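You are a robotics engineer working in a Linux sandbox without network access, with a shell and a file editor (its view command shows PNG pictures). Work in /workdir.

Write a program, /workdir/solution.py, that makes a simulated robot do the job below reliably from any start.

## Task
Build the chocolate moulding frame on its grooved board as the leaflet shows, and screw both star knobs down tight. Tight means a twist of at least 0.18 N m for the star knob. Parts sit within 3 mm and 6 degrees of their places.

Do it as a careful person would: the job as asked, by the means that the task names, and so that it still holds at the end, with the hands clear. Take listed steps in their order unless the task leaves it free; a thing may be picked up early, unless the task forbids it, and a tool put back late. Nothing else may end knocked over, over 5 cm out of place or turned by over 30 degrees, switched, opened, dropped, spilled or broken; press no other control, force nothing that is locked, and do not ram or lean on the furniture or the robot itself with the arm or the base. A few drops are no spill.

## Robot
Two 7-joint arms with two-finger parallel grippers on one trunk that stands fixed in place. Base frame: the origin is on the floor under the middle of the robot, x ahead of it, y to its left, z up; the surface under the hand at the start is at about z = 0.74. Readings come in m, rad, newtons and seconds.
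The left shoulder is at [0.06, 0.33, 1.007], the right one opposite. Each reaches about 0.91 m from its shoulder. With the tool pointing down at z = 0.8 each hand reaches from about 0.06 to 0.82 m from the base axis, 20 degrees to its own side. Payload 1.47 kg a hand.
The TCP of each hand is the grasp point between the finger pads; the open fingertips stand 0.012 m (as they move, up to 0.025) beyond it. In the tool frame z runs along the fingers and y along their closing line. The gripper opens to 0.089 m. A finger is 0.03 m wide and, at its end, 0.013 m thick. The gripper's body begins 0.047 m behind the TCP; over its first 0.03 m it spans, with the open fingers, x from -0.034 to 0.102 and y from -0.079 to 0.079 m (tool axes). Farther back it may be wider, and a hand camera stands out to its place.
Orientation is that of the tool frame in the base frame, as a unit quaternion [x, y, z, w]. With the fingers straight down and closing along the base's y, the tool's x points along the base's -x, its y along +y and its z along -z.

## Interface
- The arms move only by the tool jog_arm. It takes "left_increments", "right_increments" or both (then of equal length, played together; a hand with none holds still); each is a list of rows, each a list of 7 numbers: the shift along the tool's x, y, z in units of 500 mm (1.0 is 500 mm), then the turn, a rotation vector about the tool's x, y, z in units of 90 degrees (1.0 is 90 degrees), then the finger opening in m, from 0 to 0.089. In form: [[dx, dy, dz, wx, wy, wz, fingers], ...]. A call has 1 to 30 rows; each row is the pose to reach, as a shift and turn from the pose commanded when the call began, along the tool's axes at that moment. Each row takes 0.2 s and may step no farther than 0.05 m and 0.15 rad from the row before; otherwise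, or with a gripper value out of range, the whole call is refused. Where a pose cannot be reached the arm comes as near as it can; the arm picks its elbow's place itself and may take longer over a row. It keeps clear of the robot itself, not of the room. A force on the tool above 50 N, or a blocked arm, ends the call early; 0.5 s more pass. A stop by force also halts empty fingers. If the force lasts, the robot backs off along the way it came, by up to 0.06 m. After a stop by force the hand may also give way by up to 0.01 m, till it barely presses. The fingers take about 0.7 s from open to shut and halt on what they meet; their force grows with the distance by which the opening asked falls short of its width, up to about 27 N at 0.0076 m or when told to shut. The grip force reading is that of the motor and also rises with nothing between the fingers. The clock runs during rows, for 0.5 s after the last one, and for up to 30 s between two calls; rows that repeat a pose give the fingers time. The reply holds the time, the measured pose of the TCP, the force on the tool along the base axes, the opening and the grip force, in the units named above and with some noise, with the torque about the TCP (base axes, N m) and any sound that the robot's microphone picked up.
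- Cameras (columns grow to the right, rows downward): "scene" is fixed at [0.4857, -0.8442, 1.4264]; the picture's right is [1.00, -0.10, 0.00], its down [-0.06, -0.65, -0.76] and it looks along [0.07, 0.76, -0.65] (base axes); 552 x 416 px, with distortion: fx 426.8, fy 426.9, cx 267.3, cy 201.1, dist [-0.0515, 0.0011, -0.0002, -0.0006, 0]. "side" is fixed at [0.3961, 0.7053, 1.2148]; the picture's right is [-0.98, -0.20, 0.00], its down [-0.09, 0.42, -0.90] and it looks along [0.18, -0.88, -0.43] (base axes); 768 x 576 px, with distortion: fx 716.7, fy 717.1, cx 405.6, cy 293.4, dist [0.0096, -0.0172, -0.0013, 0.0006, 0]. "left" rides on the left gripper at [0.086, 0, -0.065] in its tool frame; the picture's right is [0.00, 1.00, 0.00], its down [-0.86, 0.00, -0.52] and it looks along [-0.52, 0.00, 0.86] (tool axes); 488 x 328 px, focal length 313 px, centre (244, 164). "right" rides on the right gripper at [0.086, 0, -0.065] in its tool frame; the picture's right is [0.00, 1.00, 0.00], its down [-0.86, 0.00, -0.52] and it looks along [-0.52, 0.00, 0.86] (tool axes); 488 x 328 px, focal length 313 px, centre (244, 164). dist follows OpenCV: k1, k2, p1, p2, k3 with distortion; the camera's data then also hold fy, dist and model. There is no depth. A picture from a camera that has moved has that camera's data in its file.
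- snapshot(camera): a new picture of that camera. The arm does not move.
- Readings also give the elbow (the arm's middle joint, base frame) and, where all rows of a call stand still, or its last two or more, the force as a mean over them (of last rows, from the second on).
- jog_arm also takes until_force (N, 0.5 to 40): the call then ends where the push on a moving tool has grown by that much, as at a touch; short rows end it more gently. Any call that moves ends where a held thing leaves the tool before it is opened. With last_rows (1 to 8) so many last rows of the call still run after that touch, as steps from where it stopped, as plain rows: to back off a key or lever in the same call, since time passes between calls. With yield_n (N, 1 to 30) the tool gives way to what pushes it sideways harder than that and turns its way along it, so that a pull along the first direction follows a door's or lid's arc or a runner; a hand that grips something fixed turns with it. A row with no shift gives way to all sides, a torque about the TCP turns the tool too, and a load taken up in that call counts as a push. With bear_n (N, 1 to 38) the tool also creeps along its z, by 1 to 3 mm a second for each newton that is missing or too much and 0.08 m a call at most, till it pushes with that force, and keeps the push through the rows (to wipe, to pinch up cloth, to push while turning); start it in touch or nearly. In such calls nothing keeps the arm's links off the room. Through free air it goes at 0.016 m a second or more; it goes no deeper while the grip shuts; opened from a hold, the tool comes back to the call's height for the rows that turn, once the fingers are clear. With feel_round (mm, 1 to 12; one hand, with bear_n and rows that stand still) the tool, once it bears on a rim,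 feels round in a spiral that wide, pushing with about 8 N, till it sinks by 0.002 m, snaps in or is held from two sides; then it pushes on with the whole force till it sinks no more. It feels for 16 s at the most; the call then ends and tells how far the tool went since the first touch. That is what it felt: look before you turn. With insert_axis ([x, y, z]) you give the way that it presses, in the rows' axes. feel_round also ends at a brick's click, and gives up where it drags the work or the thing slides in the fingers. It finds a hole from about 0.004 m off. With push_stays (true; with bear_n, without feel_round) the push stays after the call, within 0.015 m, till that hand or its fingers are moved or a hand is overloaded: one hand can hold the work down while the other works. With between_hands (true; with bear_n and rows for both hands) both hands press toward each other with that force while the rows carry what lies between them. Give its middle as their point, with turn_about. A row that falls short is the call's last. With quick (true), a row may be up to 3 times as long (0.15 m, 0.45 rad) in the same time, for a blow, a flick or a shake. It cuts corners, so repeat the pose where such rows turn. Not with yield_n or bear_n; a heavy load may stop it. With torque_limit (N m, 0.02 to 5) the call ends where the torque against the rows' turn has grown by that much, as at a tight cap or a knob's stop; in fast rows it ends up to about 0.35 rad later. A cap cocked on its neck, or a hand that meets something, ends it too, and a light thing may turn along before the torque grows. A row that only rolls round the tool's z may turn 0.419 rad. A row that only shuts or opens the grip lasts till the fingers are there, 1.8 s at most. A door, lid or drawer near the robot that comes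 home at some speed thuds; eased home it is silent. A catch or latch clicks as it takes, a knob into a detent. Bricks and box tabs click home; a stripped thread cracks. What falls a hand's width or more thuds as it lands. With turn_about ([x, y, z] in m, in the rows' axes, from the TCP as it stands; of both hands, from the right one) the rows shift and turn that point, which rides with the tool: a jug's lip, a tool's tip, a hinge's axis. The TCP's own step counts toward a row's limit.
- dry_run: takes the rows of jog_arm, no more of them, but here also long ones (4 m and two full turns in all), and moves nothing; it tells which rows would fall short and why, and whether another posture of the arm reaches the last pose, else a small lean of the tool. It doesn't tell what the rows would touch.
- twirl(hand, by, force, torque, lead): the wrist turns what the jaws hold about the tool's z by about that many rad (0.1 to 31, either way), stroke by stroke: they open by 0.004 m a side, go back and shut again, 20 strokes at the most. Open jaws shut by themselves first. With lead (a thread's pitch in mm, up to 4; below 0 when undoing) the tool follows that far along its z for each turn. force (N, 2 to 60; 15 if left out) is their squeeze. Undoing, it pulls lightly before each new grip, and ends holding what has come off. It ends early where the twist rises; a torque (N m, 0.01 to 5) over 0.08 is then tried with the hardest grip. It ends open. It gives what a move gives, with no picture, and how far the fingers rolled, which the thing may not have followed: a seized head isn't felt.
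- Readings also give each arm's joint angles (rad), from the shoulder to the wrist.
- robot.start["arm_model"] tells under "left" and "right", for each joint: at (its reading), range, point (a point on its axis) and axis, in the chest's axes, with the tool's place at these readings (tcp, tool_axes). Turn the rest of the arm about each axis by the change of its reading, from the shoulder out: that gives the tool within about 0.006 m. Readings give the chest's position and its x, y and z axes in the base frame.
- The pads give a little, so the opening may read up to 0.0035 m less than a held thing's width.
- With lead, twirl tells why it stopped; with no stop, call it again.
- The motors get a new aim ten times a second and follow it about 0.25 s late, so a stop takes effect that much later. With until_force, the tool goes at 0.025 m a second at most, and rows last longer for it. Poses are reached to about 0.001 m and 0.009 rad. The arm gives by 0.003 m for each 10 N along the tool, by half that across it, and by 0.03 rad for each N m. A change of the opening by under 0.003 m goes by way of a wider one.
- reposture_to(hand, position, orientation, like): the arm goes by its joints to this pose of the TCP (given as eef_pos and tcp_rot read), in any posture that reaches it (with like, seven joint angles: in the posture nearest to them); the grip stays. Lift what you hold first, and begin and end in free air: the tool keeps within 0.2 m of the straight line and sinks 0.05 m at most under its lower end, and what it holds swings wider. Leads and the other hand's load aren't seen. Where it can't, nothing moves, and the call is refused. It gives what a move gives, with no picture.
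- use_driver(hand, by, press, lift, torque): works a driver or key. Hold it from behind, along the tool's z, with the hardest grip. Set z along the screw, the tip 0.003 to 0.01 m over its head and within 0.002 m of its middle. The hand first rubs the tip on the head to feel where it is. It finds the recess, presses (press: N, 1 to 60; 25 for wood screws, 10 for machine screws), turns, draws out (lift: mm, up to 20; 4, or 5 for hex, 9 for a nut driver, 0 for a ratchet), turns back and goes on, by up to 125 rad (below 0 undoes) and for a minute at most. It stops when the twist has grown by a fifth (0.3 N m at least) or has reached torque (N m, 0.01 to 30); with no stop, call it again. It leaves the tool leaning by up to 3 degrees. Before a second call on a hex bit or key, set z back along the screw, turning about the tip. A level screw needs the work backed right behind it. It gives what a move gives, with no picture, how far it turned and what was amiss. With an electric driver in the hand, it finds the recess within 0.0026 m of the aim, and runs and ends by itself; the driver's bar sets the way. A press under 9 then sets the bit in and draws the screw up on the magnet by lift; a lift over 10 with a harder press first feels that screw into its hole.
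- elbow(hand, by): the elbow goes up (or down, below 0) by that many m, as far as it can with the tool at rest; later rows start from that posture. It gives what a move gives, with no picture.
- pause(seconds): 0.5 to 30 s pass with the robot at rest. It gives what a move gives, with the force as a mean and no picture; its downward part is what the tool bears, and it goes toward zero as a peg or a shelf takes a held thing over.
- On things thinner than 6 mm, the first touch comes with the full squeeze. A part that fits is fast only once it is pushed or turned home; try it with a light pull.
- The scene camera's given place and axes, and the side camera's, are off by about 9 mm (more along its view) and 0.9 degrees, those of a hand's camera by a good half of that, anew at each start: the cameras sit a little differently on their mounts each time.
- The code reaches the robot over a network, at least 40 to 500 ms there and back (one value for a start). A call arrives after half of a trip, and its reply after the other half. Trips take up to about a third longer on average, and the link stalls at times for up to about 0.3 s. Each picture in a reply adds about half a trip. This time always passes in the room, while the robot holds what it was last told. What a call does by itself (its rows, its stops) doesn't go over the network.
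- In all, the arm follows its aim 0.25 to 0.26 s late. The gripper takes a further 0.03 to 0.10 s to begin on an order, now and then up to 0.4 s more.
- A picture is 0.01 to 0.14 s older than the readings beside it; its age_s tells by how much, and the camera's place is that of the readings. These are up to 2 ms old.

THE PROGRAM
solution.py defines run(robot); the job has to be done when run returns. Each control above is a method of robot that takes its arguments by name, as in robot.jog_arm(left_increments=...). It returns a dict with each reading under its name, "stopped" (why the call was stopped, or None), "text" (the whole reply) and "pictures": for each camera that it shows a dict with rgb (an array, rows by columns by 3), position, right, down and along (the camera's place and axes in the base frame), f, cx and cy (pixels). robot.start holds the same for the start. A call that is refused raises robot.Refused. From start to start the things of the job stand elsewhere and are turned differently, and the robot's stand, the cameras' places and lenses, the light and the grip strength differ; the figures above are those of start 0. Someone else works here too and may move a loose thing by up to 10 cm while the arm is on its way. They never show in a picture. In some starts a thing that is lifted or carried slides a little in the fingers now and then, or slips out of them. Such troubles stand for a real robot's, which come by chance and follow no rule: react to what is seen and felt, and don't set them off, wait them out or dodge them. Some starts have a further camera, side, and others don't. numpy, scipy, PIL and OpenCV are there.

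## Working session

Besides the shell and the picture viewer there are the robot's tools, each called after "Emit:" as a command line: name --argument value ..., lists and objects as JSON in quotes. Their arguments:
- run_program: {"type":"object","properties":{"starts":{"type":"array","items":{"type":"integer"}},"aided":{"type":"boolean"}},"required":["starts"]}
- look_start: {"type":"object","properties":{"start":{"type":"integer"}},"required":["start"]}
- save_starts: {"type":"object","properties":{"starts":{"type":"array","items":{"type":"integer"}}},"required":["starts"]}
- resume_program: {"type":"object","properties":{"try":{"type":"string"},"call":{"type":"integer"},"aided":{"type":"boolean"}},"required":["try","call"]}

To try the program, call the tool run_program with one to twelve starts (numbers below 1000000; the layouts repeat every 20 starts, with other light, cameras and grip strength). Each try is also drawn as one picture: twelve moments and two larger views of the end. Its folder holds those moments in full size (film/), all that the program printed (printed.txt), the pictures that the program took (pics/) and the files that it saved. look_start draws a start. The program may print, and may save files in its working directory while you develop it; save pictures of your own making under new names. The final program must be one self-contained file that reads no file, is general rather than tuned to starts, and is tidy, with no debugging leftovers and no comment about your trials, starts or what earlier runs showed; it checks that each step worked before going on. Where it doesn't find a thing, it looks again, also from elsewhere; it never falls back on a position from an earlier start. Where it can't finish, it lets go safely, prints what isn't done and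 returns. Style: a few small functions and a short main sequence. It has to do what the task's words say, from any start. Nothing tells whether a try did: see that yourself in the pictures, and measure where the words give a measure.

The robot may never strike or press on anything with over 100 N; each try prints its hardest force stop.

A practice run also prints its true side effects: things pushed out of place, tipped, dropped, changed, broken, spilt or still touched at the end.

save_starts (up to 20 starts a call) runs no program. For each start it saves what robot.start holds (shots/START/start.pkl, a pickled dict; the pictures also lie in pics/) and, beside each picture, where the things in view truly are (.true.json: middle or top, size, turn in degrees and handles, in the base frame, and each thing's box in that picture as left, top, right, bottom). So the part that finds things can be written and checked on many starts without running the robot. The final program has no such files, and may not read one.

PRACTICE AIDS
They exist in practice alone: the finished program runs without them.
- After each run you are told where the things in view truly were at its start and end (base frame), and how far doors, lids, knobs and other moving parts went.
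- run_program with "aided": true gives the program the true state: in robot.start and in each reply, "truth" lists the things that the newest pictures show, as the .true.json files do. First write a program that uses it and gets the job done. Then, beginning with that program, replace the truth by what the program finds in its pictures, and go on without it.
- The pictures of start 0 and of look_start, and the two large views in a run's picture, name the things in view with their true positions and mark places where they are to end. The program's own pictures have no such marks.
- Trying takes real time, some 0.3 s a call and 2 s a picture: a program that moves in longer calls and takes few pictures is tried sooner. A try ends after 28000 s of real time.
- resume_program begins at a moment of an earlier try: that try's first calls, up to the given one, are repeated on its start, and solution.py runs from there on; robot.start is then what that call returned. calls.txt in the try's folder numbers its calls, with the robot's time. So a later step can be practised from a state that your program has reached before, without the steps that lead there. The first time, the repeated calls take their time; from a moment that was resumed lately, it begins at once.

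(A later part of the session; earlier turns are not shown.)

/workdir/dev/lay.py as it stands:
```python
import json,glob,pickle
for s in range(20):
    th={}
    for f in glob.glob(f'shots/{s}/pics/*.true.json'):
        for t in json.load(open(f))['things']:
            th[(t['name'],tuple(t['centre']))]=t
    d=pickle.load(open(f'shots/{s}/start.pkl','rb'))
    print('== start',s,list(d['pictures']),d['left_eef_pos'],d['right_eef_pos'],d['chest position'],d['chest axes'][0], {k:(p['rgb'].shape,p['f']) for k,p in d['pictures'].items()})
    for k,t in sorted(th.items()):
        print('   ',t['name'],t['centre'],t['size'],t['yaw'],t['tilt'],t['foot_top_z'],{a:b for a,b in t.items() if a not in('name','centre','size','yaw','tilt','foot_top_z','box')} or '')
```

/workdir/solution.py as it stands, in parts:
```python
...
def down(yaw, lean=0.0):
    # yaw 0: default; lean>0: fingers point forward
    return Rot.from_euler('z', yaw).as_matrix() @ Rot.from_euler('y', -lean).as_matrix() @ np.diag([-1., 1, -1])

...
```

View /workdir/pics/m1.png

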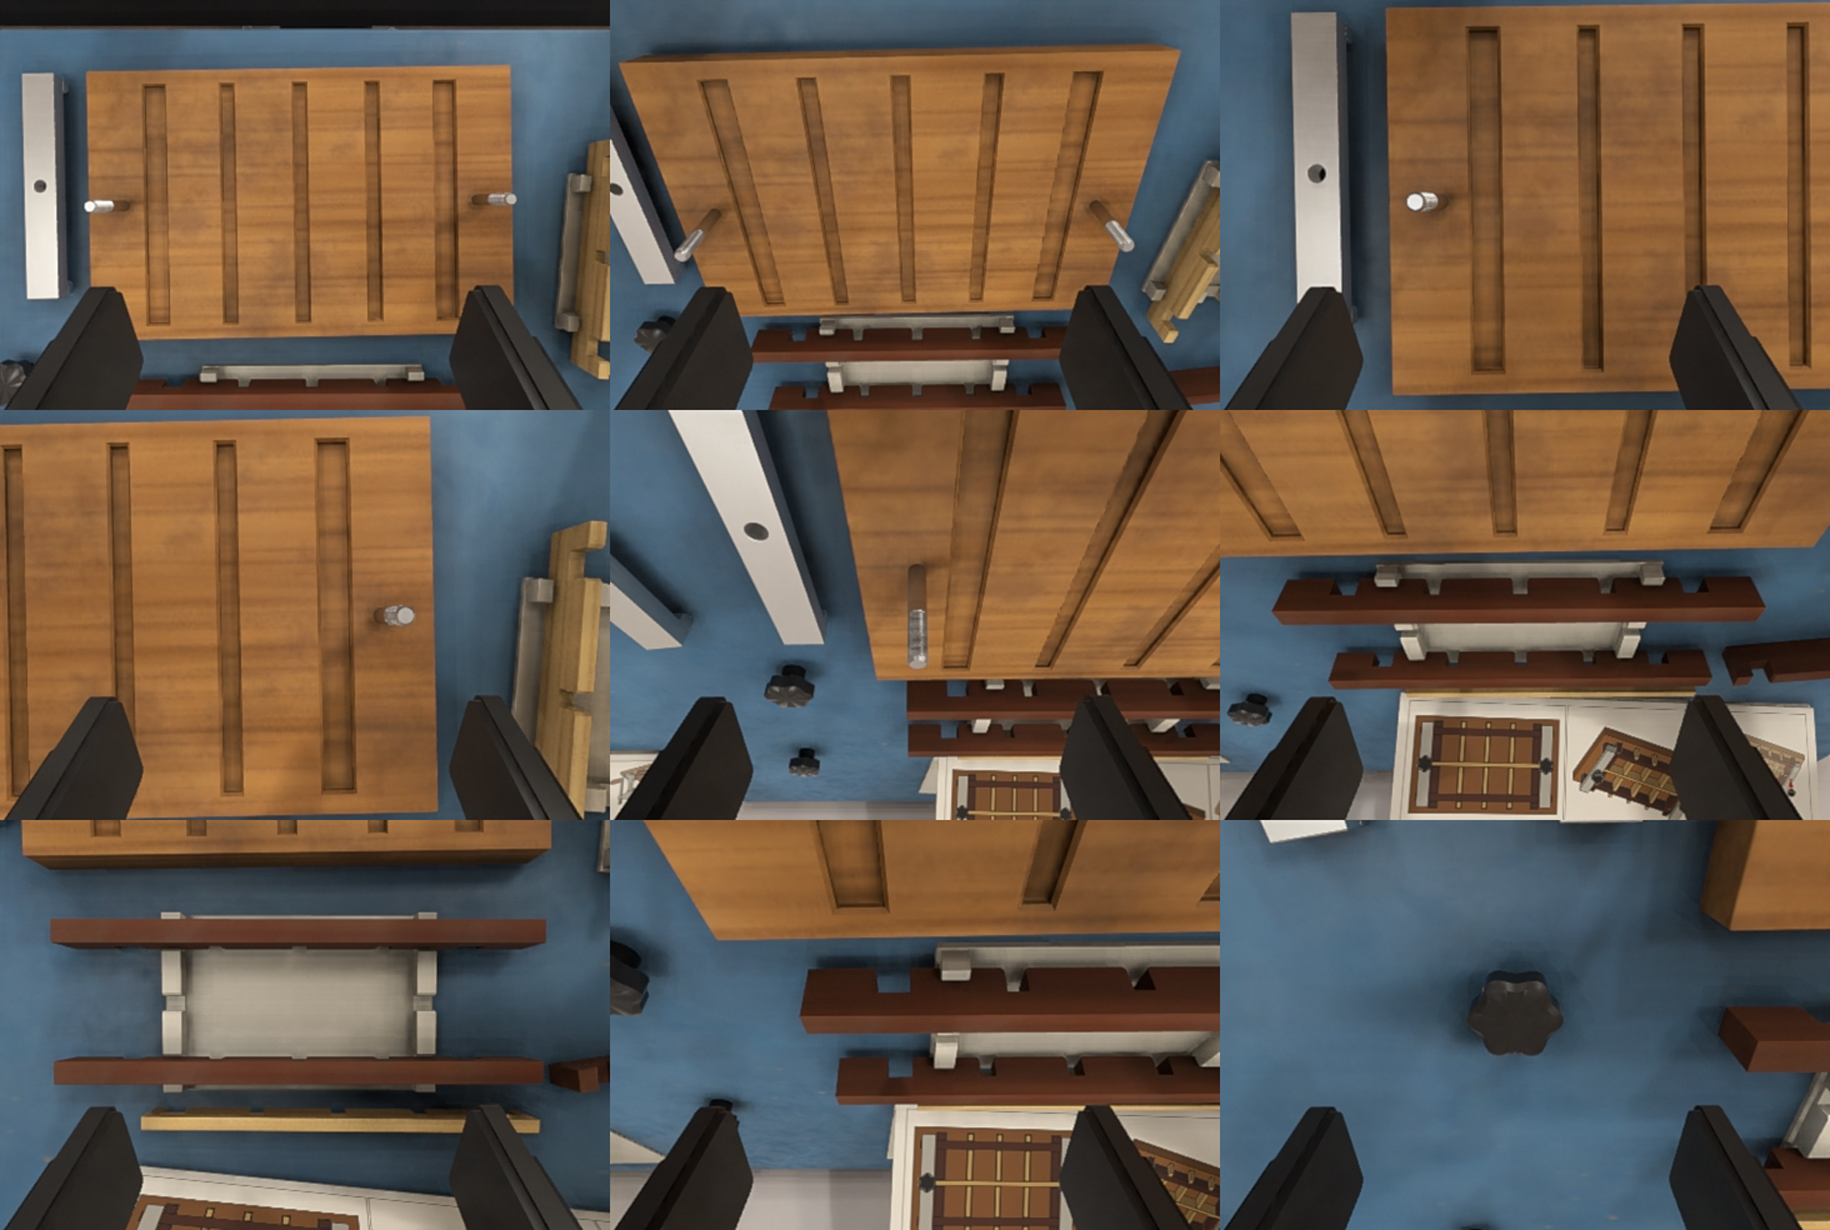

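View /workdir/pics/m2.png

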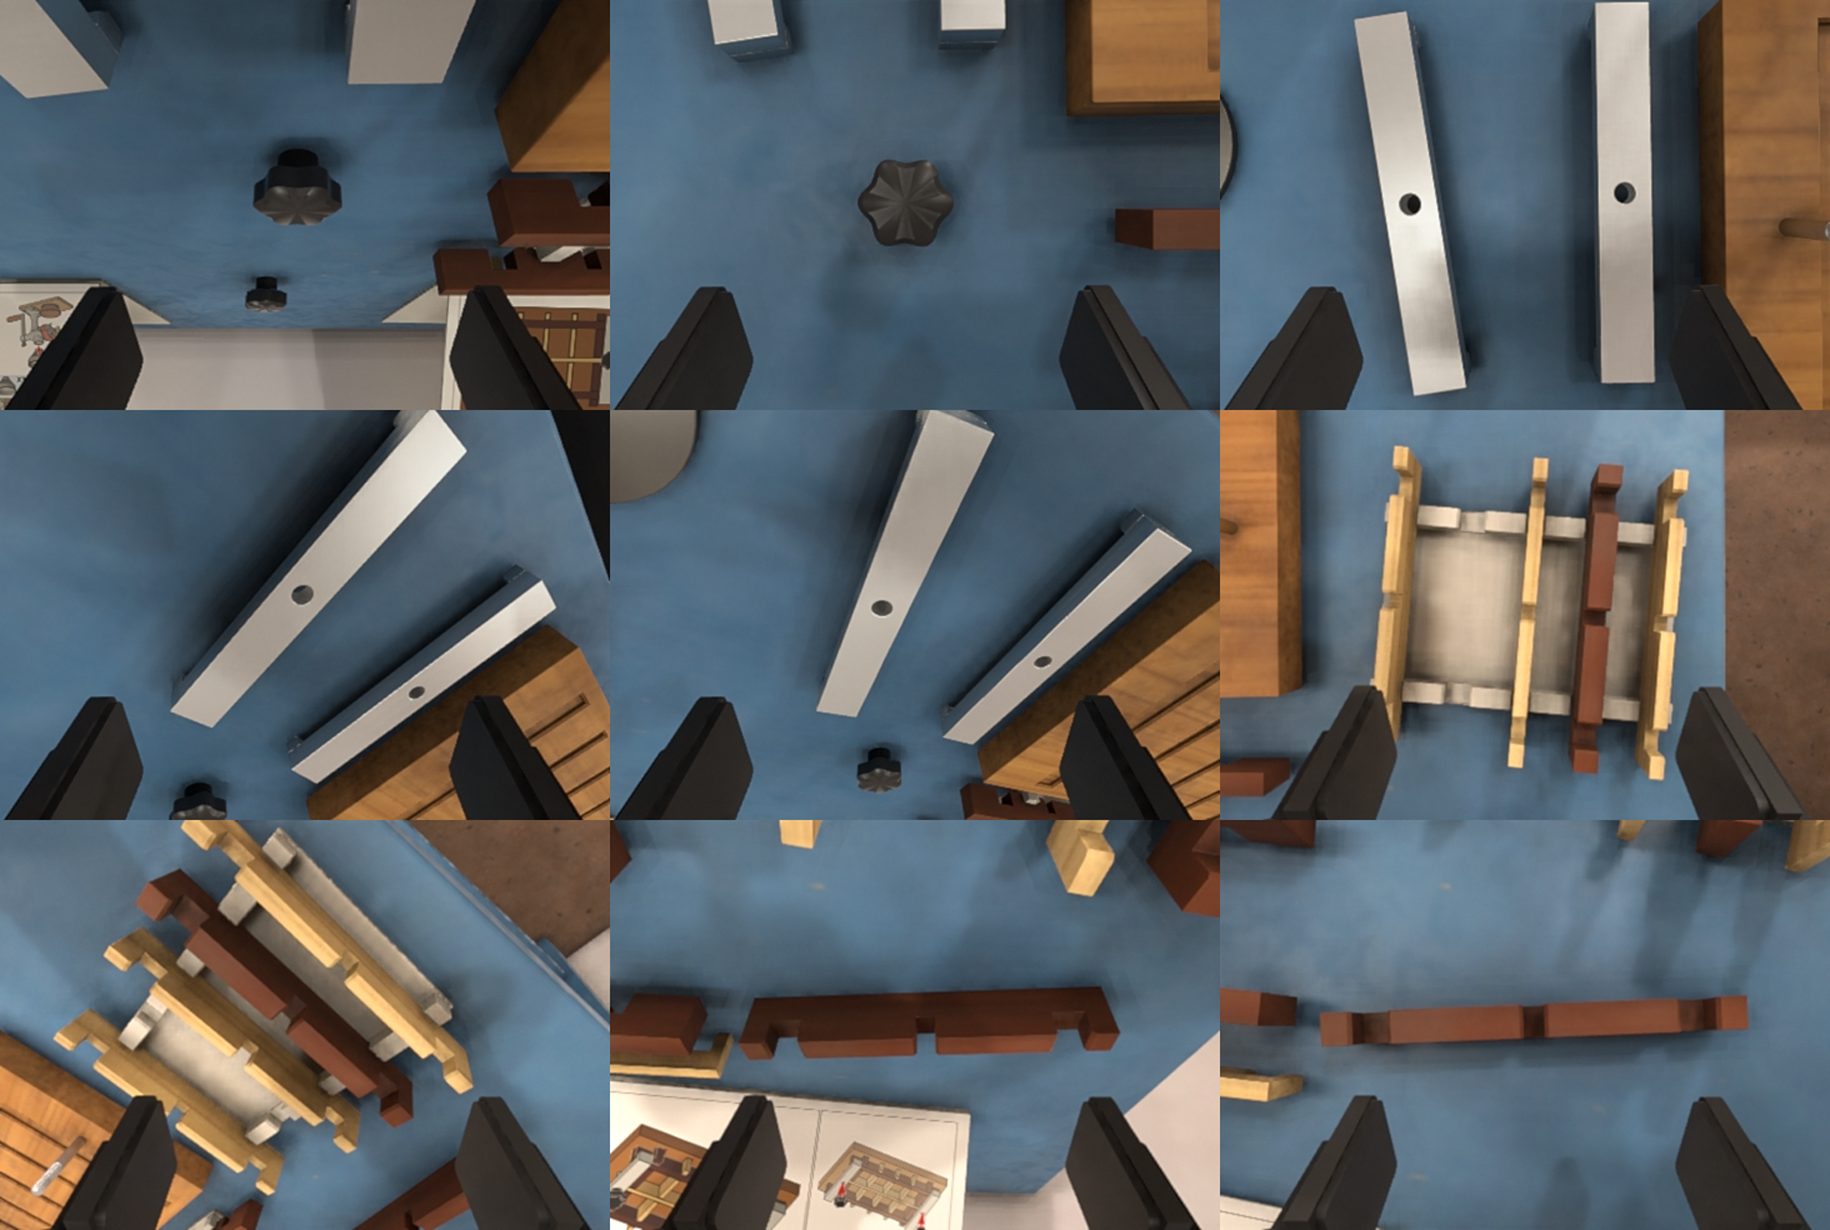

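```bash
cd /workdir; cat > dev/cal0.py <<'E'
import numpy as np, cv2, pickle
from scipy.spatial.transform import Rotation as Rot
from scipy.optimize import least_squares
from scipy.ndimage import map_coordinates, gaussian_filter
log=pickle.load(open('runs/003_start4/log.pkl','rb'))
pics=[list(r['pictures'].values())[0] for r in log]
def cam(p,c):
    R=np.array([p['right'],p['down'],p['along']]).T
    return R@Rot.from_rotvec(c[3:6]).as_matrix(), np.array(p['position'])+R@c[:3], p['f']*(1+c[6])
def proj(p,c,X):
    R,t,f=cam(p,c); Y=(X-t)@R
    r2=(Y[:,0]**2+Y[:,1]**2)/Y[:,2]**2
    return Y[:,:2]/Y[:,2:]*f*(1+c[7]*r2)[:,None]+[p['cx']-0.5,p['cy']-0.5]
def ortho(p,c,o,ex,ey,w,h,res):
    u,v=np.meshgrid(np.arange(-w,w,res),np.arange(-h,h,res))
    X=np.array(o)+u.reshape(-1,1)*np.array(ex)+v.reshape(-1,1)*np.array(ey)
    q=proj(p,c,X).reshape(*u.shape,2).astype(np.float32)
    return cv2.remap(p['rgb'],q[...,0],q[...,1],cv2.INTER_CUBIC)
def rect(cx,l,w):
    P=np.array([[cx-l/2,-w/2],[cx+l/2,-w/2],[cx+l/2,w/2],[cx-l/2,w/2]])
    return [(P[i],P[(i+1)%4]) for i in range(4)]
def model(x):
    bx,by,bz,yaw,pitch,w1,w2,gl=x[8:16]
    E=rect(0,0.316,0.2)
    for k in range(-2,3): E+=rect(k*pitch,w2 if abs(k)==2 else w1,gl)
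    ns=[40,25,40,25]+[3,20,3,20]*5
    P=[];D=[];I=[]
    for i,((a,b),n) in enumerate(zip(E,ns)):
        t=(np.arange(n)+1)/(n+1); P.append(a+(b-a)*t[:,None]); D.append(np.tile((b-a)/np.linalg.norm(b-a),(n,1))); I+=[i]*n
    R=Rot.from_euler('z',yaw).as_matrix()[:,:2]
    return np.vstack(P)@R.T+[bx,by,bz],np.vstack(D)@R.T,np.array(I)
if __name__=='__main__':
    x=np.array([0,0,0,0,0,0,0,0,0.334,-0.043,0.762,np.radians(-89),0.0535,0.012,0.018,0.18])
    use=[0,1,2,3,4,5,6,7,8,10,11,13]
    for rng in [14,10,6,4,3,2,2,2]:
        P,D,I=model(x); obs=[]
        for i in use:
            p=pics[i]; q=proj(p,x,P); d=proj(p,x,P+D*1e-4)-q; d/=np.linalg.norm(d,axis=1)[:,None]; n=d[:,::-1]*[1,-1]
            s=np.arange(-rng-1,rng+1.01,0.25); S=q[:,None]+n[:,None]*s[None,:,None]
            ok=(S[...,0].min(1)>1)&(S[...,0].max(1)<486)&(S[...,1].min(1)>1)&(S[...,1].max(1)<326)&~((q[:,1]>220)&((q[:,0]<120)|(q[:,0]>350)))
            R,t,f=cam(p,x); ok&=((P-t)@R)[:,2]>0.03
            if rng>5: ok&=I<4
            im=gaussian_filter(p['rgb'].astype(float),(0.6,0.6,0))
            V=np.stack([map_coordinates(im[...,k],[S[...,1],S[...,0]],order=3) for k in range(3)],-1)
            g=np.linalg.norm(V[:,4:]-V[:,:-4],axis=2); k=g.argmax(1); ok&=(g.max(1)>6)&(k>0)&(k<g.shape[1]-1)
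            obs.append((i,ok,q+n*s[k+2][:,None],n))
        def res(x):
            P,D,I=model(x)
            r=[(((proj(pics[i],x,P)-q)*n).sum(1))[ok] for i,ok,q,n in obs]
            return np.concatenate(r+[x[:3]/0.005*.3,x[3:6]/0.01*.3,x[6:8]/0.01*(30 if rng>3 else .3),[(x[10]-0.762)/0.005*.3],(x[12:]-[0.0535,0.012,0.018,0.18])/0.01])
        o=least_squares(res,x,loss='cauchy',f_scale=max(0.4,rng/5),x_scale=0.001); x=o.x
        print(rng,np.round(x*1000,2),np.median(abs(o.fun)))
    P,D,I=model(x)
    for i,ok,q,n in obs:
        r=((proj(pics[i],x,P)-q)*n).sum(1); print(i,ok.sum(),np.round(np.median(abs(r[ok])),2),[round(np.median(r[ok&(I==e)]),2) if (ok&(I==e)).any() else None for e in range(4)])
    np.save('dev/x003.npy',x)
E
python3 dev/cal0.py | sed 's/np.float64//g'
```

```text
14 [ 3.26000e+00  1.44000e+00  1.99000e+00 -2.94000e+00  7.02000e+00
  3.07000e+00 -8.00000e-02 -4.00000e-02  3.34640e+02 -4.24500e+01
  7.69290e+02 -1.55542e+03  5.35000e+01  1.20000e+01  1.80000e+01
  1.80000e+02] 0.2555260722323693
10 [ 1.3500e+00  1.8200e+00  1.7800e+00 -2.4600e+00  7.2400e+00  1.8900e+00
 -4.0000e-02 -3.0000e-02  3.3475e+02 -4.4340e+01  7.6952e+02 -1.5545e+03
  5.3500e+01  1.2000e+01  1.8000e+01  1.8000e+02] 0.2058551304377701
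6 [ 1.96000e+00  1.61000e+00  1.95000e+00 -2.68000e+00  7.15000e+00
  2.25000e+00 -3.00000e-02 -5.00000e-02  3.34640e+02 -4.37400e+01
  7.69270e+02 -1.55458e+03  5.35000e+01  1.20000e+01  1.80000e+01
  1.80000e+02] 0.22693018775085547
4 [ 1.9800e+00  1.4300e+00  2.1100e+00 -3.6500e+00  6.7200e+00  2.3800e+00
 -7.0000e-02 -1.0000e-02  3.3472e+02 -4.3840e+01  7.6920e+02 -1.5551e+03
  5.4000e+01  1.1750e+01  1.7620e+01  1.7914e+02] 0.24362556265952867
3 [ 2.19000e+00  1.43000e+00  2.47000e+00 -3.51000e+00  6.55000e+00
  2.37000e+00 -1.66000e+00 -2.10000e-01  3.34700e+02 -4.37000e+01
  7.69220e+02 -1.55516e+03  5.40200e+01  1.17900e+01  1.77700e+01
  1.79240e+02] 0.23435297339205752
2 [ 2.45000e+00  1.33000e+00  2.46000e+00 -3.72000e+00  6.56000e+00
  2.49000e+00 -1.45000e+00 -4.10000e-01  3.34720e+02 -4.34600e+01
  7.69190e+02 -1.55532e+03  5.40300e+01  1.18300e+01  1.78300e+01
  1.79470e+02] 0.2208525109797989
2 [ 2.55000e+00  1.29000e+00  2.52000e+00 -3.83000e+00  6.51000e+00
  2.55000e+00 -1.55000e+00 -5.60000e-01  3.34710e+02 -4.33800e+01
  7.69160e+02 -1.55535e+03  5.40300e+01  1.18500e+01  1.78400e+01
  1.79520e+02] 0.24212348763343525
2 [ 2.54000e+00  1.27000e+00  2.50000e+00 -3.87000e+00  6.48000e+00
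  2.48000e+00 -1.44000e+00 -4.80000e-01  3.34700e+02 -4.34000e+01
  7.69150e+02 -1.55535e+03  5.40300e+01  1.18500e+01  1.78400e+01
  1.79510e+02] 0.24661858677618126
0 324 0.25 [(0.25), (-0.37), (0.0), (-0.01)]
1 332 0.25 [(-0.01), (0.01), (0.25), (-0.51)]
2 200 0.24 [(-0.24), (-0.49), (0.01), None]
3 182 0.24 [(-0.26), None, (0.25), (-0.24)]
4 142 0.25 [None, (-0.0), (0.24), None]
5 105 0.23 [None, None, (-0.23), (-0.77)]
6 61 0.26 [None, (-0.49), (-0.25), (-0.39)]
7 39 0.26 [None, (-1.0), (-0.01), None]
8 7 0.48 [None, (-0.02), (0.48), None]
10 11 0.27 [None, (-0.27), (-0.03), None]
11 26 0.77 [None, (-0.76), None, None]
13 32 0.01 [None, (0.0), (0.0), None]
```

```bash
cd /workdir; cat > dev/o1.py <<'E'
import sys; sys.path.insert(0,'dev')
from cal0 import *
x=np.load('dev/x003.npy')
def grid(im,w,h,res,gain=1.0):
    im=np.ascontiguousarray(np.clip(255*(im/255.)**gain,0,255).astype(np.uint8)[...,::-1])
    for k in range(-200,201,2):
        u=int((k*1e-3+w)/res); v=int((k*1e-3+h)/res)
        L=14 if k%10==0 else 6
        cv2.line(im,(u,0),(u,L),(0,255,255),1); cv2.line(im,(0,v),(L,v),(0,255,255),1)
        if k%10==0:
            cv2.putText(im,str(k),(u-8,26),0,0.35,(0,255,255)); cv2.putText(im,str(k),(16,v+3),0,0.35,(0,255,255))
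    return im
res=0.0002
out=[]
out.append(grid(ortho(pics[5],x,[0.475,-0.035,0.76],[0,1,0],[0,0,-1],0.155,0.02,res),0.155,0.02,res,0.5))
out.append(grid(ortho(pics[7],x,[0.475,-0.035,0.76],[0,1,0],[0,0,-1],0.155,0.02,res),0.155,0.02,res,0.5))
a=np.radians(98); e=np.array([np.cos(a),np.sin(a),0]); n=np.array([e[1],-e[0],0])
out.append(grid(ortho(pics[16],np.zeros(8),np.array([0.559,0.222,0.755])-n*0.007,e,[0,0,-1],0.155,0.024,res),0.155,0.024,res,0.5))
out.append(grid(ortho(pics[17],np.zeros(8),np.array([0.559,0.222,0.77]),e,n,0.155,0.016,res),0.155,0.016,res,0.5))
a=np.radians(9); e=np.array([np.cos(a),np.sin(a),0]); n=np.array([e[1],-e[0],0])
out.append(grid(ortho(pics[11],x,np.array([0.326,-0.339,0.76]),e,n,0.155,0.018,res),0.155,0.018,res,1))
out.append(grid(ortho(pics[12],x,np.array([0.326,-0.339,0.75])+n*0.012,e,[0,0,-1],0.155,0.018,res),0.155,0.018,res,0.6))
a=x[11]; e=np.array([np.cos(a),np.sin(a),0]); n=np.array([e[1],-e[0],0])
out.append(grid(ortho(pics[4],x,x[8:11]+[0,0,0.025],e,[0,0,-1],0.155,0.03,res),0.155,0.03,res,1))
cv2.imwrite('pics/m1.png',np.vstack(out))
E
python3 dev/o1.py
```

```text
(no output)
```

View /workdir/pics/m1.png

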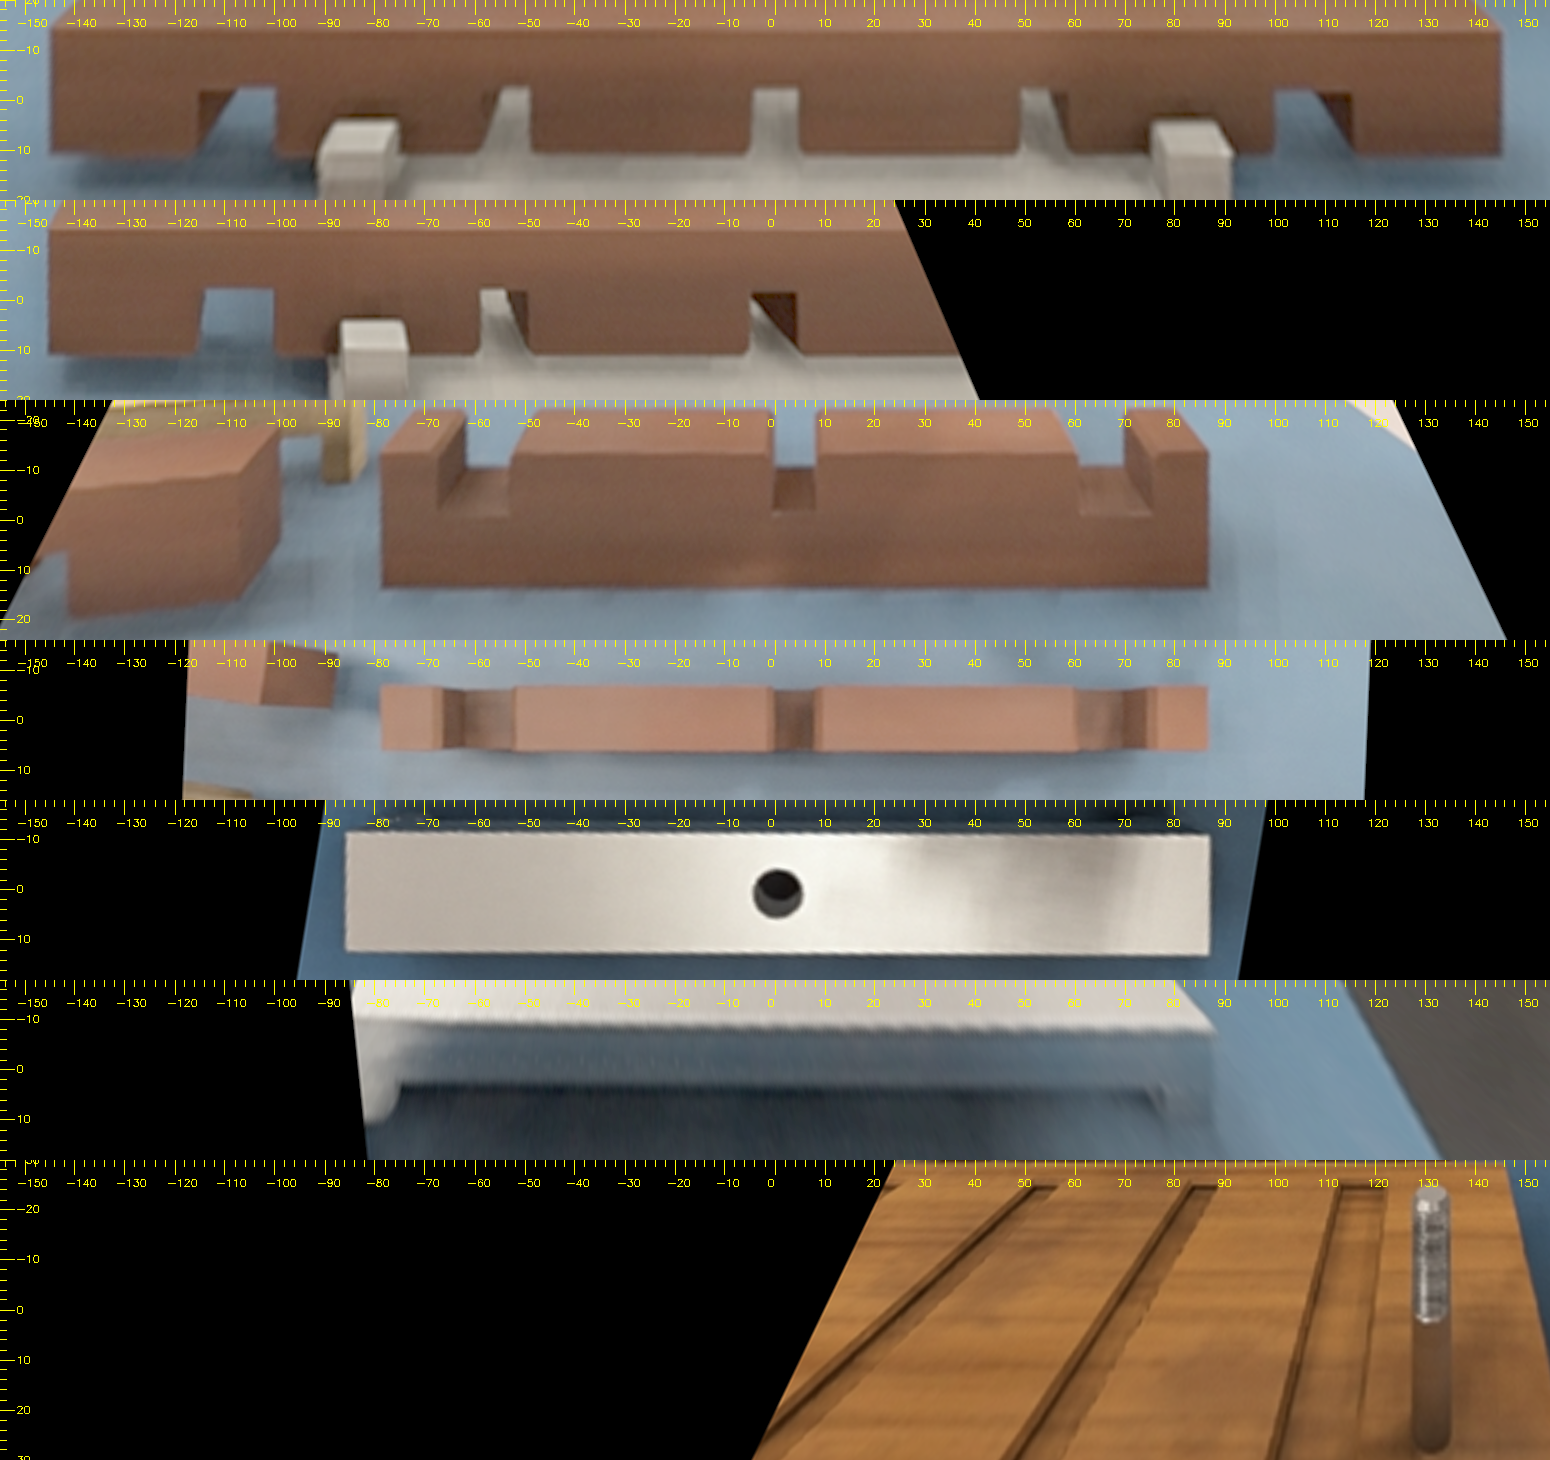

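```bash
cd /workdir
mkdir -p src; cat > src/a_motion.py <<'E'
import cv2
import numpy as np
from scipy.optimize import least_squares
from scipy.spatial.transform import Rotation

UP = np.array([0.0, 0.0, 1.0])
OPEN = 0.089


# ---------------------------------------------------------------- poses

def pose(position=(0, 0, 0), turn=(0, 0, 0)):
    """A 4 x 4 pose from a position and a rotation vector."""
    result = np.eye(4)
    result[:3, :3] = Rotation.from_rotvec(turn).as_matrix()
    result[:3, 3] = position
    return result


def inv(frame):
    return np.linalg.inv(frame)


def apply(frame, points):
    return np.asarray(points) @ frame[:3, :3].T + frame[:3, 3]


def turn_of(frame):
    return Rotation.from_matrix(frame[:3, :3]).as_rotvec()


def unit(vectors):
    return vectors / np.maximum(np.linalg.norm(vectors, axis=-1, keepdims=True), 1e-9)


def raised(frame, height):
    return pose(UP * height) @ frame


FINGERS_DOWN = pose(turn=(0, np.pi, 0))
CAMERA = pose((0.086, 0, -0.065), (0, -0.543, 0)) @ pose(turn=(0, 0, np.pi / 2))


def tool_pose(position, yaw, swing=(0, 0, 0)):
    """Fingers down, turned by yaw about the vertical and then tipped by swing."""
    return pose(position, swing) @ pose(turn=UP * yaw) @ FINGERS_DOWN


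# ---------------------------------------------------------------- arms

class Arm:
    def __init__(self, robot, side):
        self.robot, self.side = robot, side
        self.sign = 1 if side == "left" else -1
        self.mount = np.zeros(6)
        self.opening = OPEN
        self.read(robot.start)

    def read(self, reply):
        self.reply = reply
        self.tcp = pose(reply[self.side + "_eef_pos"],
                        Rotation.from_quat(reply[self.side + "_tcp_rot"]).as_rotvec())
        self.gap = reply[self.side + "_finger_gap"]
        self.force = np.array(reply[self.side + "_wrist_force"])
        return reply

    def angles(self, tcp):
        """Yaw, counted within the wrist's range, and swing of a tool pose."""
        swing = unit(np.cross(-UP, tcp[:3, 2])) * np.arccos(np.clip(-tcp[2, 2], -1, 1))
        yaw = turn_of(pose(turn=-swing) @ tcp @ FINGERS_DOWN)[2]
        return self.sign * ((self.sign * yaw + 1.1) % (2 * np.pi) - 1.1), swing

    def play(self, poses, **options):
        """One call through the given tool poses."""
        steps = [inv(self.tcp) @ p for p in poses]
        rows = [[*map(float, s[:3, 3] / 0.5), *map(float, turn_of(s) / (np.pi / 2)),
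                 float(self.opening)] for s in steps]
        return self.read(self.robot.jog_arm(**{self.side + "_increments": rows}, **options))

    def move(self, goal, step=0.045, **options):
        """Go straight to a tool pose; tells whether the move ran to its end."""
        start = self.tcp
        (yaw0, swing0), (yaw1, swing1) = self.angles(start), self.angles(goal)
        shift = goal[:3, 3] - start[:3, 3]
        turn = abs(yaw1 - yaw0) + np.linalg.norm(swing1 - swing0)
        count = int(max(np.linalg.norm(shift) / step, turn / 0.135)) + 1
        path = [tool_pose(start[:3, 3] + t * shift, yaw0 + t * (yaw1 - yaw0),
                          swing0 + t * (swing1 - swing0))
                for t in np.linspace(0, 1, count + 1)[1:]]
        for part in np.array_split(np.array(path), count // 22 + 1):
            if self.play([*part, part[-1]], **options)["stopped"]:
                return False
        return True

    def error(self, goal):
        """Distance and angle between the tool and a pose."""
        offset = inv(self.tcp) @ goal
        return np.linalg.norm(offset[:3, 3]), np.linalg.norm(turn_of(offset))

    def grip(self, opening):
        self.opening = opening
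        self.play([self.tcp] * 4)


def viewpoint(target, distance, yaw, pitch):
    """The tool pose whose camera sees target from that far, pitch away from straight down."""
    tcp = pose(turn=UP * yaw) @ pose(turn=(0, 0.543 - pitch, 0)) @ FINGERS_DOWN
    camera = tcp @ CAMERA
    tcp[:3, 3] = np.asarray(target) - distance * camera[:3, 2] - camera[:3, 3]
    return tcp
E
cat src/a_motion.py > solution.py; cat >> solution.py <<'E'
def run(robot):
    np.set_printoptions(precision=4, suppress=True)
    L, R = Arm(robot, 'left'), Arm(robot, 'right')
    print(CAMERA)
    L.move(tool_pose([0.3, 0.42, 1.05], 0.5))
    def rep(a, g, tag):
        e = inv(g) @ a.tcp
        print(tag, np.round(1000*(a.tcp[:3,3]-g[:3,3]),1), np.round(1000*turn_of(e),1), a.reply['stopped'], a.force, a.gap, a.reply['time'])
    for g in [tool_pose([0.4,-0.1,0.9],-0.2), tool_pose([0.55,-0.2,0.86],-1.6), tool_pose([0.35,0.05,0.88],-3.1), tool_pose([0.334,-0.07,0.85],0)]:
        R.move(g); rep(R,g,'first')
        for k in range(3):
            R.move(g); rep(R,g,'  again')
        R.read(robot.pause(seconds=1)); rep(R,g,'  pause')
        g = raised(g,-0.02); R.move(g, step=0.005); rep(R,g,'  down')
    for gap in [0.089,0.05,0.035,0.024,0.014,0.008,0]:
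        R.grip(gap)
        y = -0.043+0.027 if gap<0.02 else -0.043+0.027
        g = tool_pose([0.334,-0.043+0.027,0.805],-np.pi/2); R.move(g); R.move(g); rep(R,g,'above')
        g = raised(g,-0.03); R.move(g, step=0.003, until_force=3); print('gap',gap,R.gap,'z',R.tcp[2,3],R.reply['stopped'],R.force)
        R.read(robot.pause(seconds=0.6)); print('   ',R.tcp[2,3],R.force)
        g = tool_pose([0.334,-0.043+0.027,0.805],-np.pi/2); R.move(g); rep(R,g,'back')
    print(R.reply['text'][-300:])
    R.move(tool_pose([0.45,-0.3,0.95],-1.57))
    for x in [0.3,0.33,0.34,0.35]:
        r = robot.dry_run(right_increments=[[0,x/0.5,0.17/0.5,0,0,0,0.03]]); print(x, {k:v for k,v in r.items() if k in ('stopped','text')}, list(r))
E
```

```text
(no output)
```

Emit:
run_program --starts '[4]' --aided true

```text
start 4: the program ran to its end; ended at 133 s after 73 calls; force stops 0; side effects: none; picture: runs/004_start4/film.png
truly, at the start (base frame, m): grooved board middle [0.334, -0.043, 0.778], turned -89.0 degrees; end slat middle [0.385, 0.304, 0.762], turned -5.0 degrees; cross slat middle [0.375, 0.184, 0.762], turned -5.0 degrees; cross slat middle [0.389, 0.343, 0.762], turned -5.0 degrees; cross slat middle [0.382, 0.264, 0.762], turned -5.0 degrees; end slat middle [0.559, 0.222, 0.755], turned 98.0 degrees; side rail middle [0.482, -0.035, 0.76], turned -90.0 degrees; dividing rail middle [0.599, -0.009, 0.753], turned -91.0 degrees; side rail middle [0.566, -0.035, 0.76], turned -90.0 degrees; clamp bar middle [0.321, -0.242, 0.75], turned -89.0 degrees; clamp bar middle [0.326, -0.339, 0.75], turned -81.0 degrees; star knob middle [0.473, -0.266, 0.752], turned -61.0 degrees; star knob middle [0.65, -0.295, 0.752], turned 78.0 degrees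; cross slat holder middle [0.382, 0.264, 0.748], turned -95.0 degrees; long rail holder middle [0.524, -0.035, 0.748], turned 0.0 degrees; leaflet middle [0.75, 0.051, 0.873], turned -96.0 degrees
truly, at the end (base frame, m): grooved board middle [0.334, -0.043, 0.778], turned -89.0 degrees; end slat middle [0.385, 0.304, 0.762], turned -5.0 degrees; cross slat middle [0.375, 0.184, 0.762], turned -5.0 degrees; cross slat middle [0.389, 0.343, 0.762], turned -5.0 degrees; cross slat middle [0.382, 0.264, 0.762], turned -5.0 degrees; end slat middle [0.559, 0.222, 0.755], turned 98.0 degrees; side rail middle [0.482, -0.035, 0.76], turned -90.0 degrees; dividing rail middle [0.599, -0.009, 0.753], turned -91.0 degrees; side rail middle [0.566, -0.035, 0.76], turned -90.0 degrees; clamp bar middle [0.321, -0.242, 0.75], turned -89.0 degrees; clamp bar middle [0.326, -0.339, 0.75], turned -81.0 degrees; star knob middle [0.473, -0.266, 0.752], turned -61.0 degrees; star knob middle [0.65, -0.295, 0.752], turned 78.0 degrees; splash hood middle [0.447, -0.475, 0.768], turned -90.0 degrees; grinding disc middle [0.297, -0.475, 0.754], turned -90.0 degrees; long rail holder middle [0.524, -0.035, 0.748], turned 0.0 degrees
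s the tool got [ 0.6 -0.1  0.9]
    0.7932 [ 0.  -1.3 -0.1]
back [-0.3 -0.3 -1.2] [ 0.  -2.8  2.8] None [0.5 0.2 0.3] 0.0239 96.1
above [ 0.2 -0.5  0.2] [5.7 2.8 2.8] None [ 0.1  0.6 -0.7] 0.0141 101.0
gap 0.014 0.0141 z 0.7932 stopped in row 6 (right hand): the force on the tool changed by as much as was asked; the commanded pose now lies on the row's line, as far along as the tool got [ 0.7 -0.3  0.4]
    0.7932 [0.  0.9 0.2]
back [-0.8  0.1  0.5] [ 0.  -2.8 -5.7] None [-0.1 -0.6 -0.2] 0.0141 106.4
above [ 0.7 -0.2 -0.5] [ 0.  -2.8  2.8] None [ 0.9  0.4 -0.3] 0.008 111.2
gap 0.008 0.008 z 0.7931 stopped in row 5 (right hand): the force on the tool changed by as much as was asked; the commanded pose now lies on the row's line, as far along as the tool got [-1.1  0.6  0.8]
    0.7931 [0.6 0.8 0. ]
back [-0.4 -0.  -0.5] [ 5.7  2.8 -5.7] None [-0.4  0.  -0.5] 0.008 116.4
above [-0.3  0.1  0.4] [ 0.  -2.8  2.8] None [-0.9  0.   0.4] 0.0001 122.0
gap 0 0.0001 z 0.7924 stopped in row 7 (right hand): the force on the tool changed by as much as was asked; the commanded pose now lies on the row's line, as far along as the tool got [ 0.  -0.3  0.8]
    0.7924 [-0.1 -0.2 -0.1]
back [ 0.3  0.3 -0.3] [ 5.7  2.8 -5.7] None [-0.2  0.2  0.7] 0.0001 127.6
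ht_gripper_force: 22.6
right_joint angles: [2.058, 0.319, -1.187, 2.414, 0.501, 0.667, -1.093]
right_elbow: [0.052, -0.2064, 1.2769]
right joints allow a turn about the tool's z of: [4.538, -2.094]
chest position: [-0.0, 0.0001, 1.0069]
chest axes: [[1.0, 0.0, 0.0], [0.0, 1.0, 0.0], [0.0, 0.0, 1.0]]
0.3 {'stopped': None, 'text': 'every row is in reach'} ['stopped', 'text', 'every row is in reach', 'truth', 'pictures']
0.33 {'stopped': None, 'text': 'every row is in reach'} ['stopped', 'text', 'every row is in reach', 'truth', 'pictures']
0.34 {'stopped': None, 'text': 'right hand would fall short: row 1 (row 1: joint 1 at its end (1 is at the shoulder); short by 0.004 m and 0.0 rad; no clear posture reaches the last pose from here; it does with the tool turned by [0.0, -0.262, 0.0] rad about the base axes)'} ['stopped', 'text', 'right hand would fall short', 'truth', 'pictures']
0.35 {'stopped': None, 'text': 'right hand would fall short: row 1 (row 1: joint 1 at its end (1 is at the shoulder); short by 0.015 m and 0.0 rad; no clear posture reaches the last pose from here; it does with the tool turned by [0.0, -0.262, 0.0] rad about the base axes)'} ['stopped', 'text', 'right hand would fall short', 'truth', 'pictures']
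```

```bash
cd /workdir; cut -c1-600 runs/004_start4/printed.txt
```

```text
[[ 0.     -0.8562 -0.5167  0.086 ]
 [ 1.      0.      0.      0.    ]
 [ 0.     -0.5167  0.8562 -0.065 ]
 [ 0.      0.      0.      1.    ]]
first [-0.1 -1.1  2.4] [ 1.6 -4.2  0.3] None [ 1.  -0.1  0.5] 0.0888 5.0
  again [-0.2  0.5 -0.8] [-3.8  2.4  0.3] None [-0.8  0.5  0.8] 0.0888 6.4
  again [0.  1.1 0.4] [6.2 1.4 0.3] None [-0.6 -0.5 -0.5] 0.0888 7.8
  again [-0.8 -0.3 -0.7] [-5.8  2.6  2.3] None [ 0.1 -0.6  0.5] 0.0888 9.3
  pause [-0.7 -0.3 -0.7] [-5.8  2.6  2.3] None [-0.1 -0.2 -0.4] 0.0888 11.4
  down [ 0.1 -0.8 -1.1] [ 1.6 -4.2  0.3] None [-1.1  0.8 -0.2] 0.0888 13.4
first [ 1.2  1.5 -0.4] [ 2.9  2.8 -9.4] None [ 0.1 -1.   0. ] 0.0888 16.8
  again [-0.3 -0.2  0.5] [-0.  -2.8  4.7] None [-0.1  0.3  0.2] 0.0888 18.2
  again [-0.3 -0.2  0.4] [-0.  -2.8  4.7] None [0.6 0.  0. ] 0.0888 19.6
  again [-0.4 -0.2 -0.7] [-0.  -2.8 -3.7] None [ 0.  -0.2  0.3] 0.0888 21.1
  pause [-0.3 -0.1 -0.6] [-0.  -2.8 -3.7] None [ 0.3 -0.2  0.5] 0.0888 23.1
  down [ 1.2  0.5 -0.4] [-1.3  9.9 -0.9] None [ 0.   0.4 -0.1] 0.0888 25.1
first [-0.7 -0.6 -0.6] [-6.   1.9 -0.4] None [-0.3  0.2 -0.4] 0.0888 28.7
  again [ 0.2  0.1 -0.6] [ 2.1 -4.  -2.4] None [-0.4  0.2  0.5] 0.0888 30.1
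  again [0.3 0.1 0.5] [ 2.1 -4.  -2.4] None [ 0.2 -0.3  0.3] 0.0888 31.5
  again [-0.1  0.3 -0.8] [-6.   1.9  7.6] None [-1.1 -0.3 -0.1] 0.0888 32.9
  pause [-0.1  0.3 -0.7] [-6.   1.9  7.6] None [0.5 0.3 1. ] 0.0888 34.9
  down [-0.4  1.1  0.7] [ 5.9  4.1 -2.4] None [ 0.1 -0.4  0.3] 0.0888 36.9
first [ 0.7 -0.3  1.2] [ 4.  4. -2.] None [0.6 0.4 0.2] 0.0888 43.9
  again [ 0.2 -0.5 -0.4] [-2. -4. -2.] None [-0.7  0.2 -0.1] 0.0888 45.3
  again [-0.3  0.5  1.2] [ 4.  4. -0.] None [ 0.3  0.3 -0.4] 0.0888 46.7
  again [-0.6  0.4 -0.1] [-2. -4. -2.] None [ 0.5  0.1 -0.2] 0.0888 48.1
  pause [-0.5  0.4 -0.1] [-2. -4.  0.] None [ 0.3 -0.3  0.8] 0.0888 50.2
  down [ 0.1  0.2 -0.7] [-2. -4. -2.] None [ 0.1 -0.4 -0.4] 0.0888 52.1
above [-0.4 -1.3 -0.1] [ 0.  -2.8  2.8] None [ 0.2  0.8 -0.7] 0.0888 59.1
gap 0.089 0.0888 z 0.7805 stopped in row 10 (right hand): the force on the tool changed by as much as was asked; the commanded pose now lies on the row's line, as far along as the tool got [0.3 0.2 0.1]
    0.7806 [ 0.3 -0.6  0. ]
back [ 0.4 -0.5 -0.1] [-1.4 -1.4 -2.8] None [0.2 0.1 0.3] 0.0888 65.3
above [ 0.3 -0.3 -0.2] [-1.4 -1.4  5.7] None [-0.3 -0.1  0.4] 0.0501 70.3
gap 0.05 0.0501 z 0.7912 stopped in row 7 (right hand): the force on the tool changed by as much as was asked; the commanded pose now lies on the row's line, as far along as the tool got [ 0.6  0.1 -0.3]
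    0.7912 [-0.1  0.7 -0.5]
back [-0.1 -0.4 -1.3] [-1.4 -1.4 -5.7] None [-0.8 -0.5 -0.1] 0.0501 75.8
above [ 0.  -0.2  0.4] [ 2.8  5.7 -5.7] None [-1.  -0.8  0. ] 0.0348 80.6
gap 0.035 0.0348 z 0.7927 stopped in row 7 (right hand): the force on the tool changed by as much as was asked; the commanded pose now lies on the row's line, as far along as the tool got [-0.2  0.7  0.1]
    0.7926 [-0.2 -0.2  0.7]
back [0.3 0.3 0. ] [-1.4 -1.4  5.7] None [0.5 0.1 0.2] 0.0348 85.9
above [ 0.3  0.2 -0.1] [-1.4 -1.4 -2.8] None [-0.1  0.7 -0.8] 0.0239 90.8
gap 0.024 0.0239 z 0.7932 stopped in row 6 (right hand): the force on the tool changed by as much as was asked; the commanded pose now lies on the row's line, as far along as the tool got [ 0.6 -0.1  0.9]
    0.7932 [ 0.  -1.3 -0.1]
back [-0.3 -0.3 -1.2] [ 0.  -2.8  2.8] None [0.5 0.2 0.3] 0.0239 96.1
above [ 0.2 -0.5  0.2] [5.7 2.8 2.8] None [ 0.1  0.6 -0.7] 0.0141 101.0
gap 0.014 0.0141 z 0.7932 stopped in row 6 (right hand): the force on the tool changed by as much as was asked; the commanded pose now lies on the row's line, as far along as the tool got [ 0.7 -0.3  0.4]
    0.7932 [0.  0.9 0.2]
back [-0.8  0.1  0.5] [ 0.  -2.8 -5.7] None [-0.1 -0.6 -0.2] 0.0141 106.4
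above [ 0.7 -0.2 -0.5] [ 0.  -2.8  2.8] None [ 0.9  0.4 -0.3] 0.008 111.2
gap 0.008 0.008 z 0.7931 stopped in row 5 (right hand): the force on the tool changed by as much as was asked; the commanded pose now lies on the row's line, as far along as the tool got [-1.1  0.6  0.8]
    0.7931 [0.6 0.8 0. ]
back [-0.4 -0.  -0.5] [ 5.7  2.8 -5.7] None [-0.4  0.  -0.5] 0.008 116.4
above [-0.3  0.1  0.4] [ 0.  -2.8  2.8] None [-0.9  0.   0.4] 0.0001 122.0
gap 0 0.0001 z 0.7924 stopped in row 7 (right hand): the force on the tool changed by as much as was asked; the commanded pose now lies on the row's line, as far along as the tool got [ 0.  -0.3  0.8]
    0.7924 [-0.1 -0.2 -0.1]
back [ 0.3  0.3 -0.3] [ 5.7  2.8 -5.7] None [-0.2  0.2  0.7] 0.0001 127.6
ht_gripper_force: 22.6
right_joint angles: [2.058, 0.319, -1.187, 2.414, 0.501, 0.667, -1.093]
right_elbow: [0.052, -0.2064, 1.2769]
right joints allow a turn about the tool's z of: [4.538, -2.094]
chest position: [-0.0, 0.0001, 1.0069]
chest axes: [[1.0, 0.0, 0.0], [0.0, 1.0, 0.0], [0.0, 0.0, 1.0]]
0.3 {'stopped': None, 'text': 'every row is in reach'} ['stopped', 'text', 'every row is in reach', 'truth', 'pictures']
0.33 {'stopped': None, 'text': 'every row is in reach'} ['stopped', 'text', 'every row is in reach', 'truth', 'pictures']
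0.34 {'stopped': None, 'text': 'right hand would fall short: row 1 (row 1: joint 1 at its end (1 is at the shoulder); short by 0.004 m and 0.0 rad; no clear posture reaches the last pose from here; it does with the tool turned by [0.0, -0.262, 0.0] rad about the base axes)'} ['stopped', 'text', 'right hand would fall short', 'truth', 'pictures']
0.35 {'stopped': None, 'text': 'right hand would fall short: row 1 (row 1: joint 1 at its end (1 is at the shoulder); short by 0.015 m and 0.0 rad; no clear posture reaches the last pose from here; it does with the tool turned by [0.0, -0.262, 0.0] rad about the base axes)'} ['stopped', 'text', 'right hand would fall short', 'truth', 'pictures']
```

```bash
cd /workdir
cat src/a_motion.py > solution.py; cat >> solution.py <<'E'
def run(robot):
    np.set_printoptions(precision=4, suppress=True, linewidth=200)
    L, R = Arm(robot, 'left'), Arm(robot, 'right')
    L.move(tool_pose([0.3, 0.42, 1.05], 0.5))
    g = tool_pose([0.45,-0.15,0.9],0)
    R.move(g)
    cmd = [g.copy()]
    def go(goal, tag, n=1):
        s = inv(cmd[0]) @ goal
        rows = [[*map(float, s[:3, 3]*k/n / 0.5), *map(float, turn_of(s)*k/n / (np.pi / 2)), 0.089] for k in range(1,n+1)]
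        R.read(robot.jog_arm(right_increments=rows+rows[-1:])); cmd[0] = goal
        print(tag.ljust(14), np.round(1000*(R.tcp[:3,3]-goal[:3,3]),1), np.round(1000*turn_of(inv(goal)@R.tcp),1), R.reply['right_joint angles'])
    go(g,'same'); go(g,'same')
    for a in [1,2,3,4,6,10,9,8,7,6,4,0,-4]:
        go(g@pose(turn=(0,0,a*1e-3)),f'yaw {a}')
    for a in [0.3,0.6,1,2,4,3.7,3.4,3,2,0]:
        go(pose((a*1e-3,0,0))@g,f'x {a}')
    for a in [-1,-2,-5,-10,-20,-30,-29,-28,-20,0,-20]:
        go(pose((0,0,a*1e-3))@g,f'z {a}',3)
    for gain in (0.5,0.3):
      for g in [tool_pose([0.4,-0.1,0.9],-0.2), tool_pose([0.55,-0.2,0.86],-1.6)]:
        R.move(g)
        for k in range(6):
            e = inv(R.tcp)@g
            print(gain, np.round(1000*(R.tcp[:3,3]-g[:3,3]),1), np.round(1000*turn_of(e),1))
            R.play([R.tcp@pose(e[:3,3]*gain, turn_of(e)*gain)]*2)
    print(' '*1500)
E
```

```text
(no output)
```

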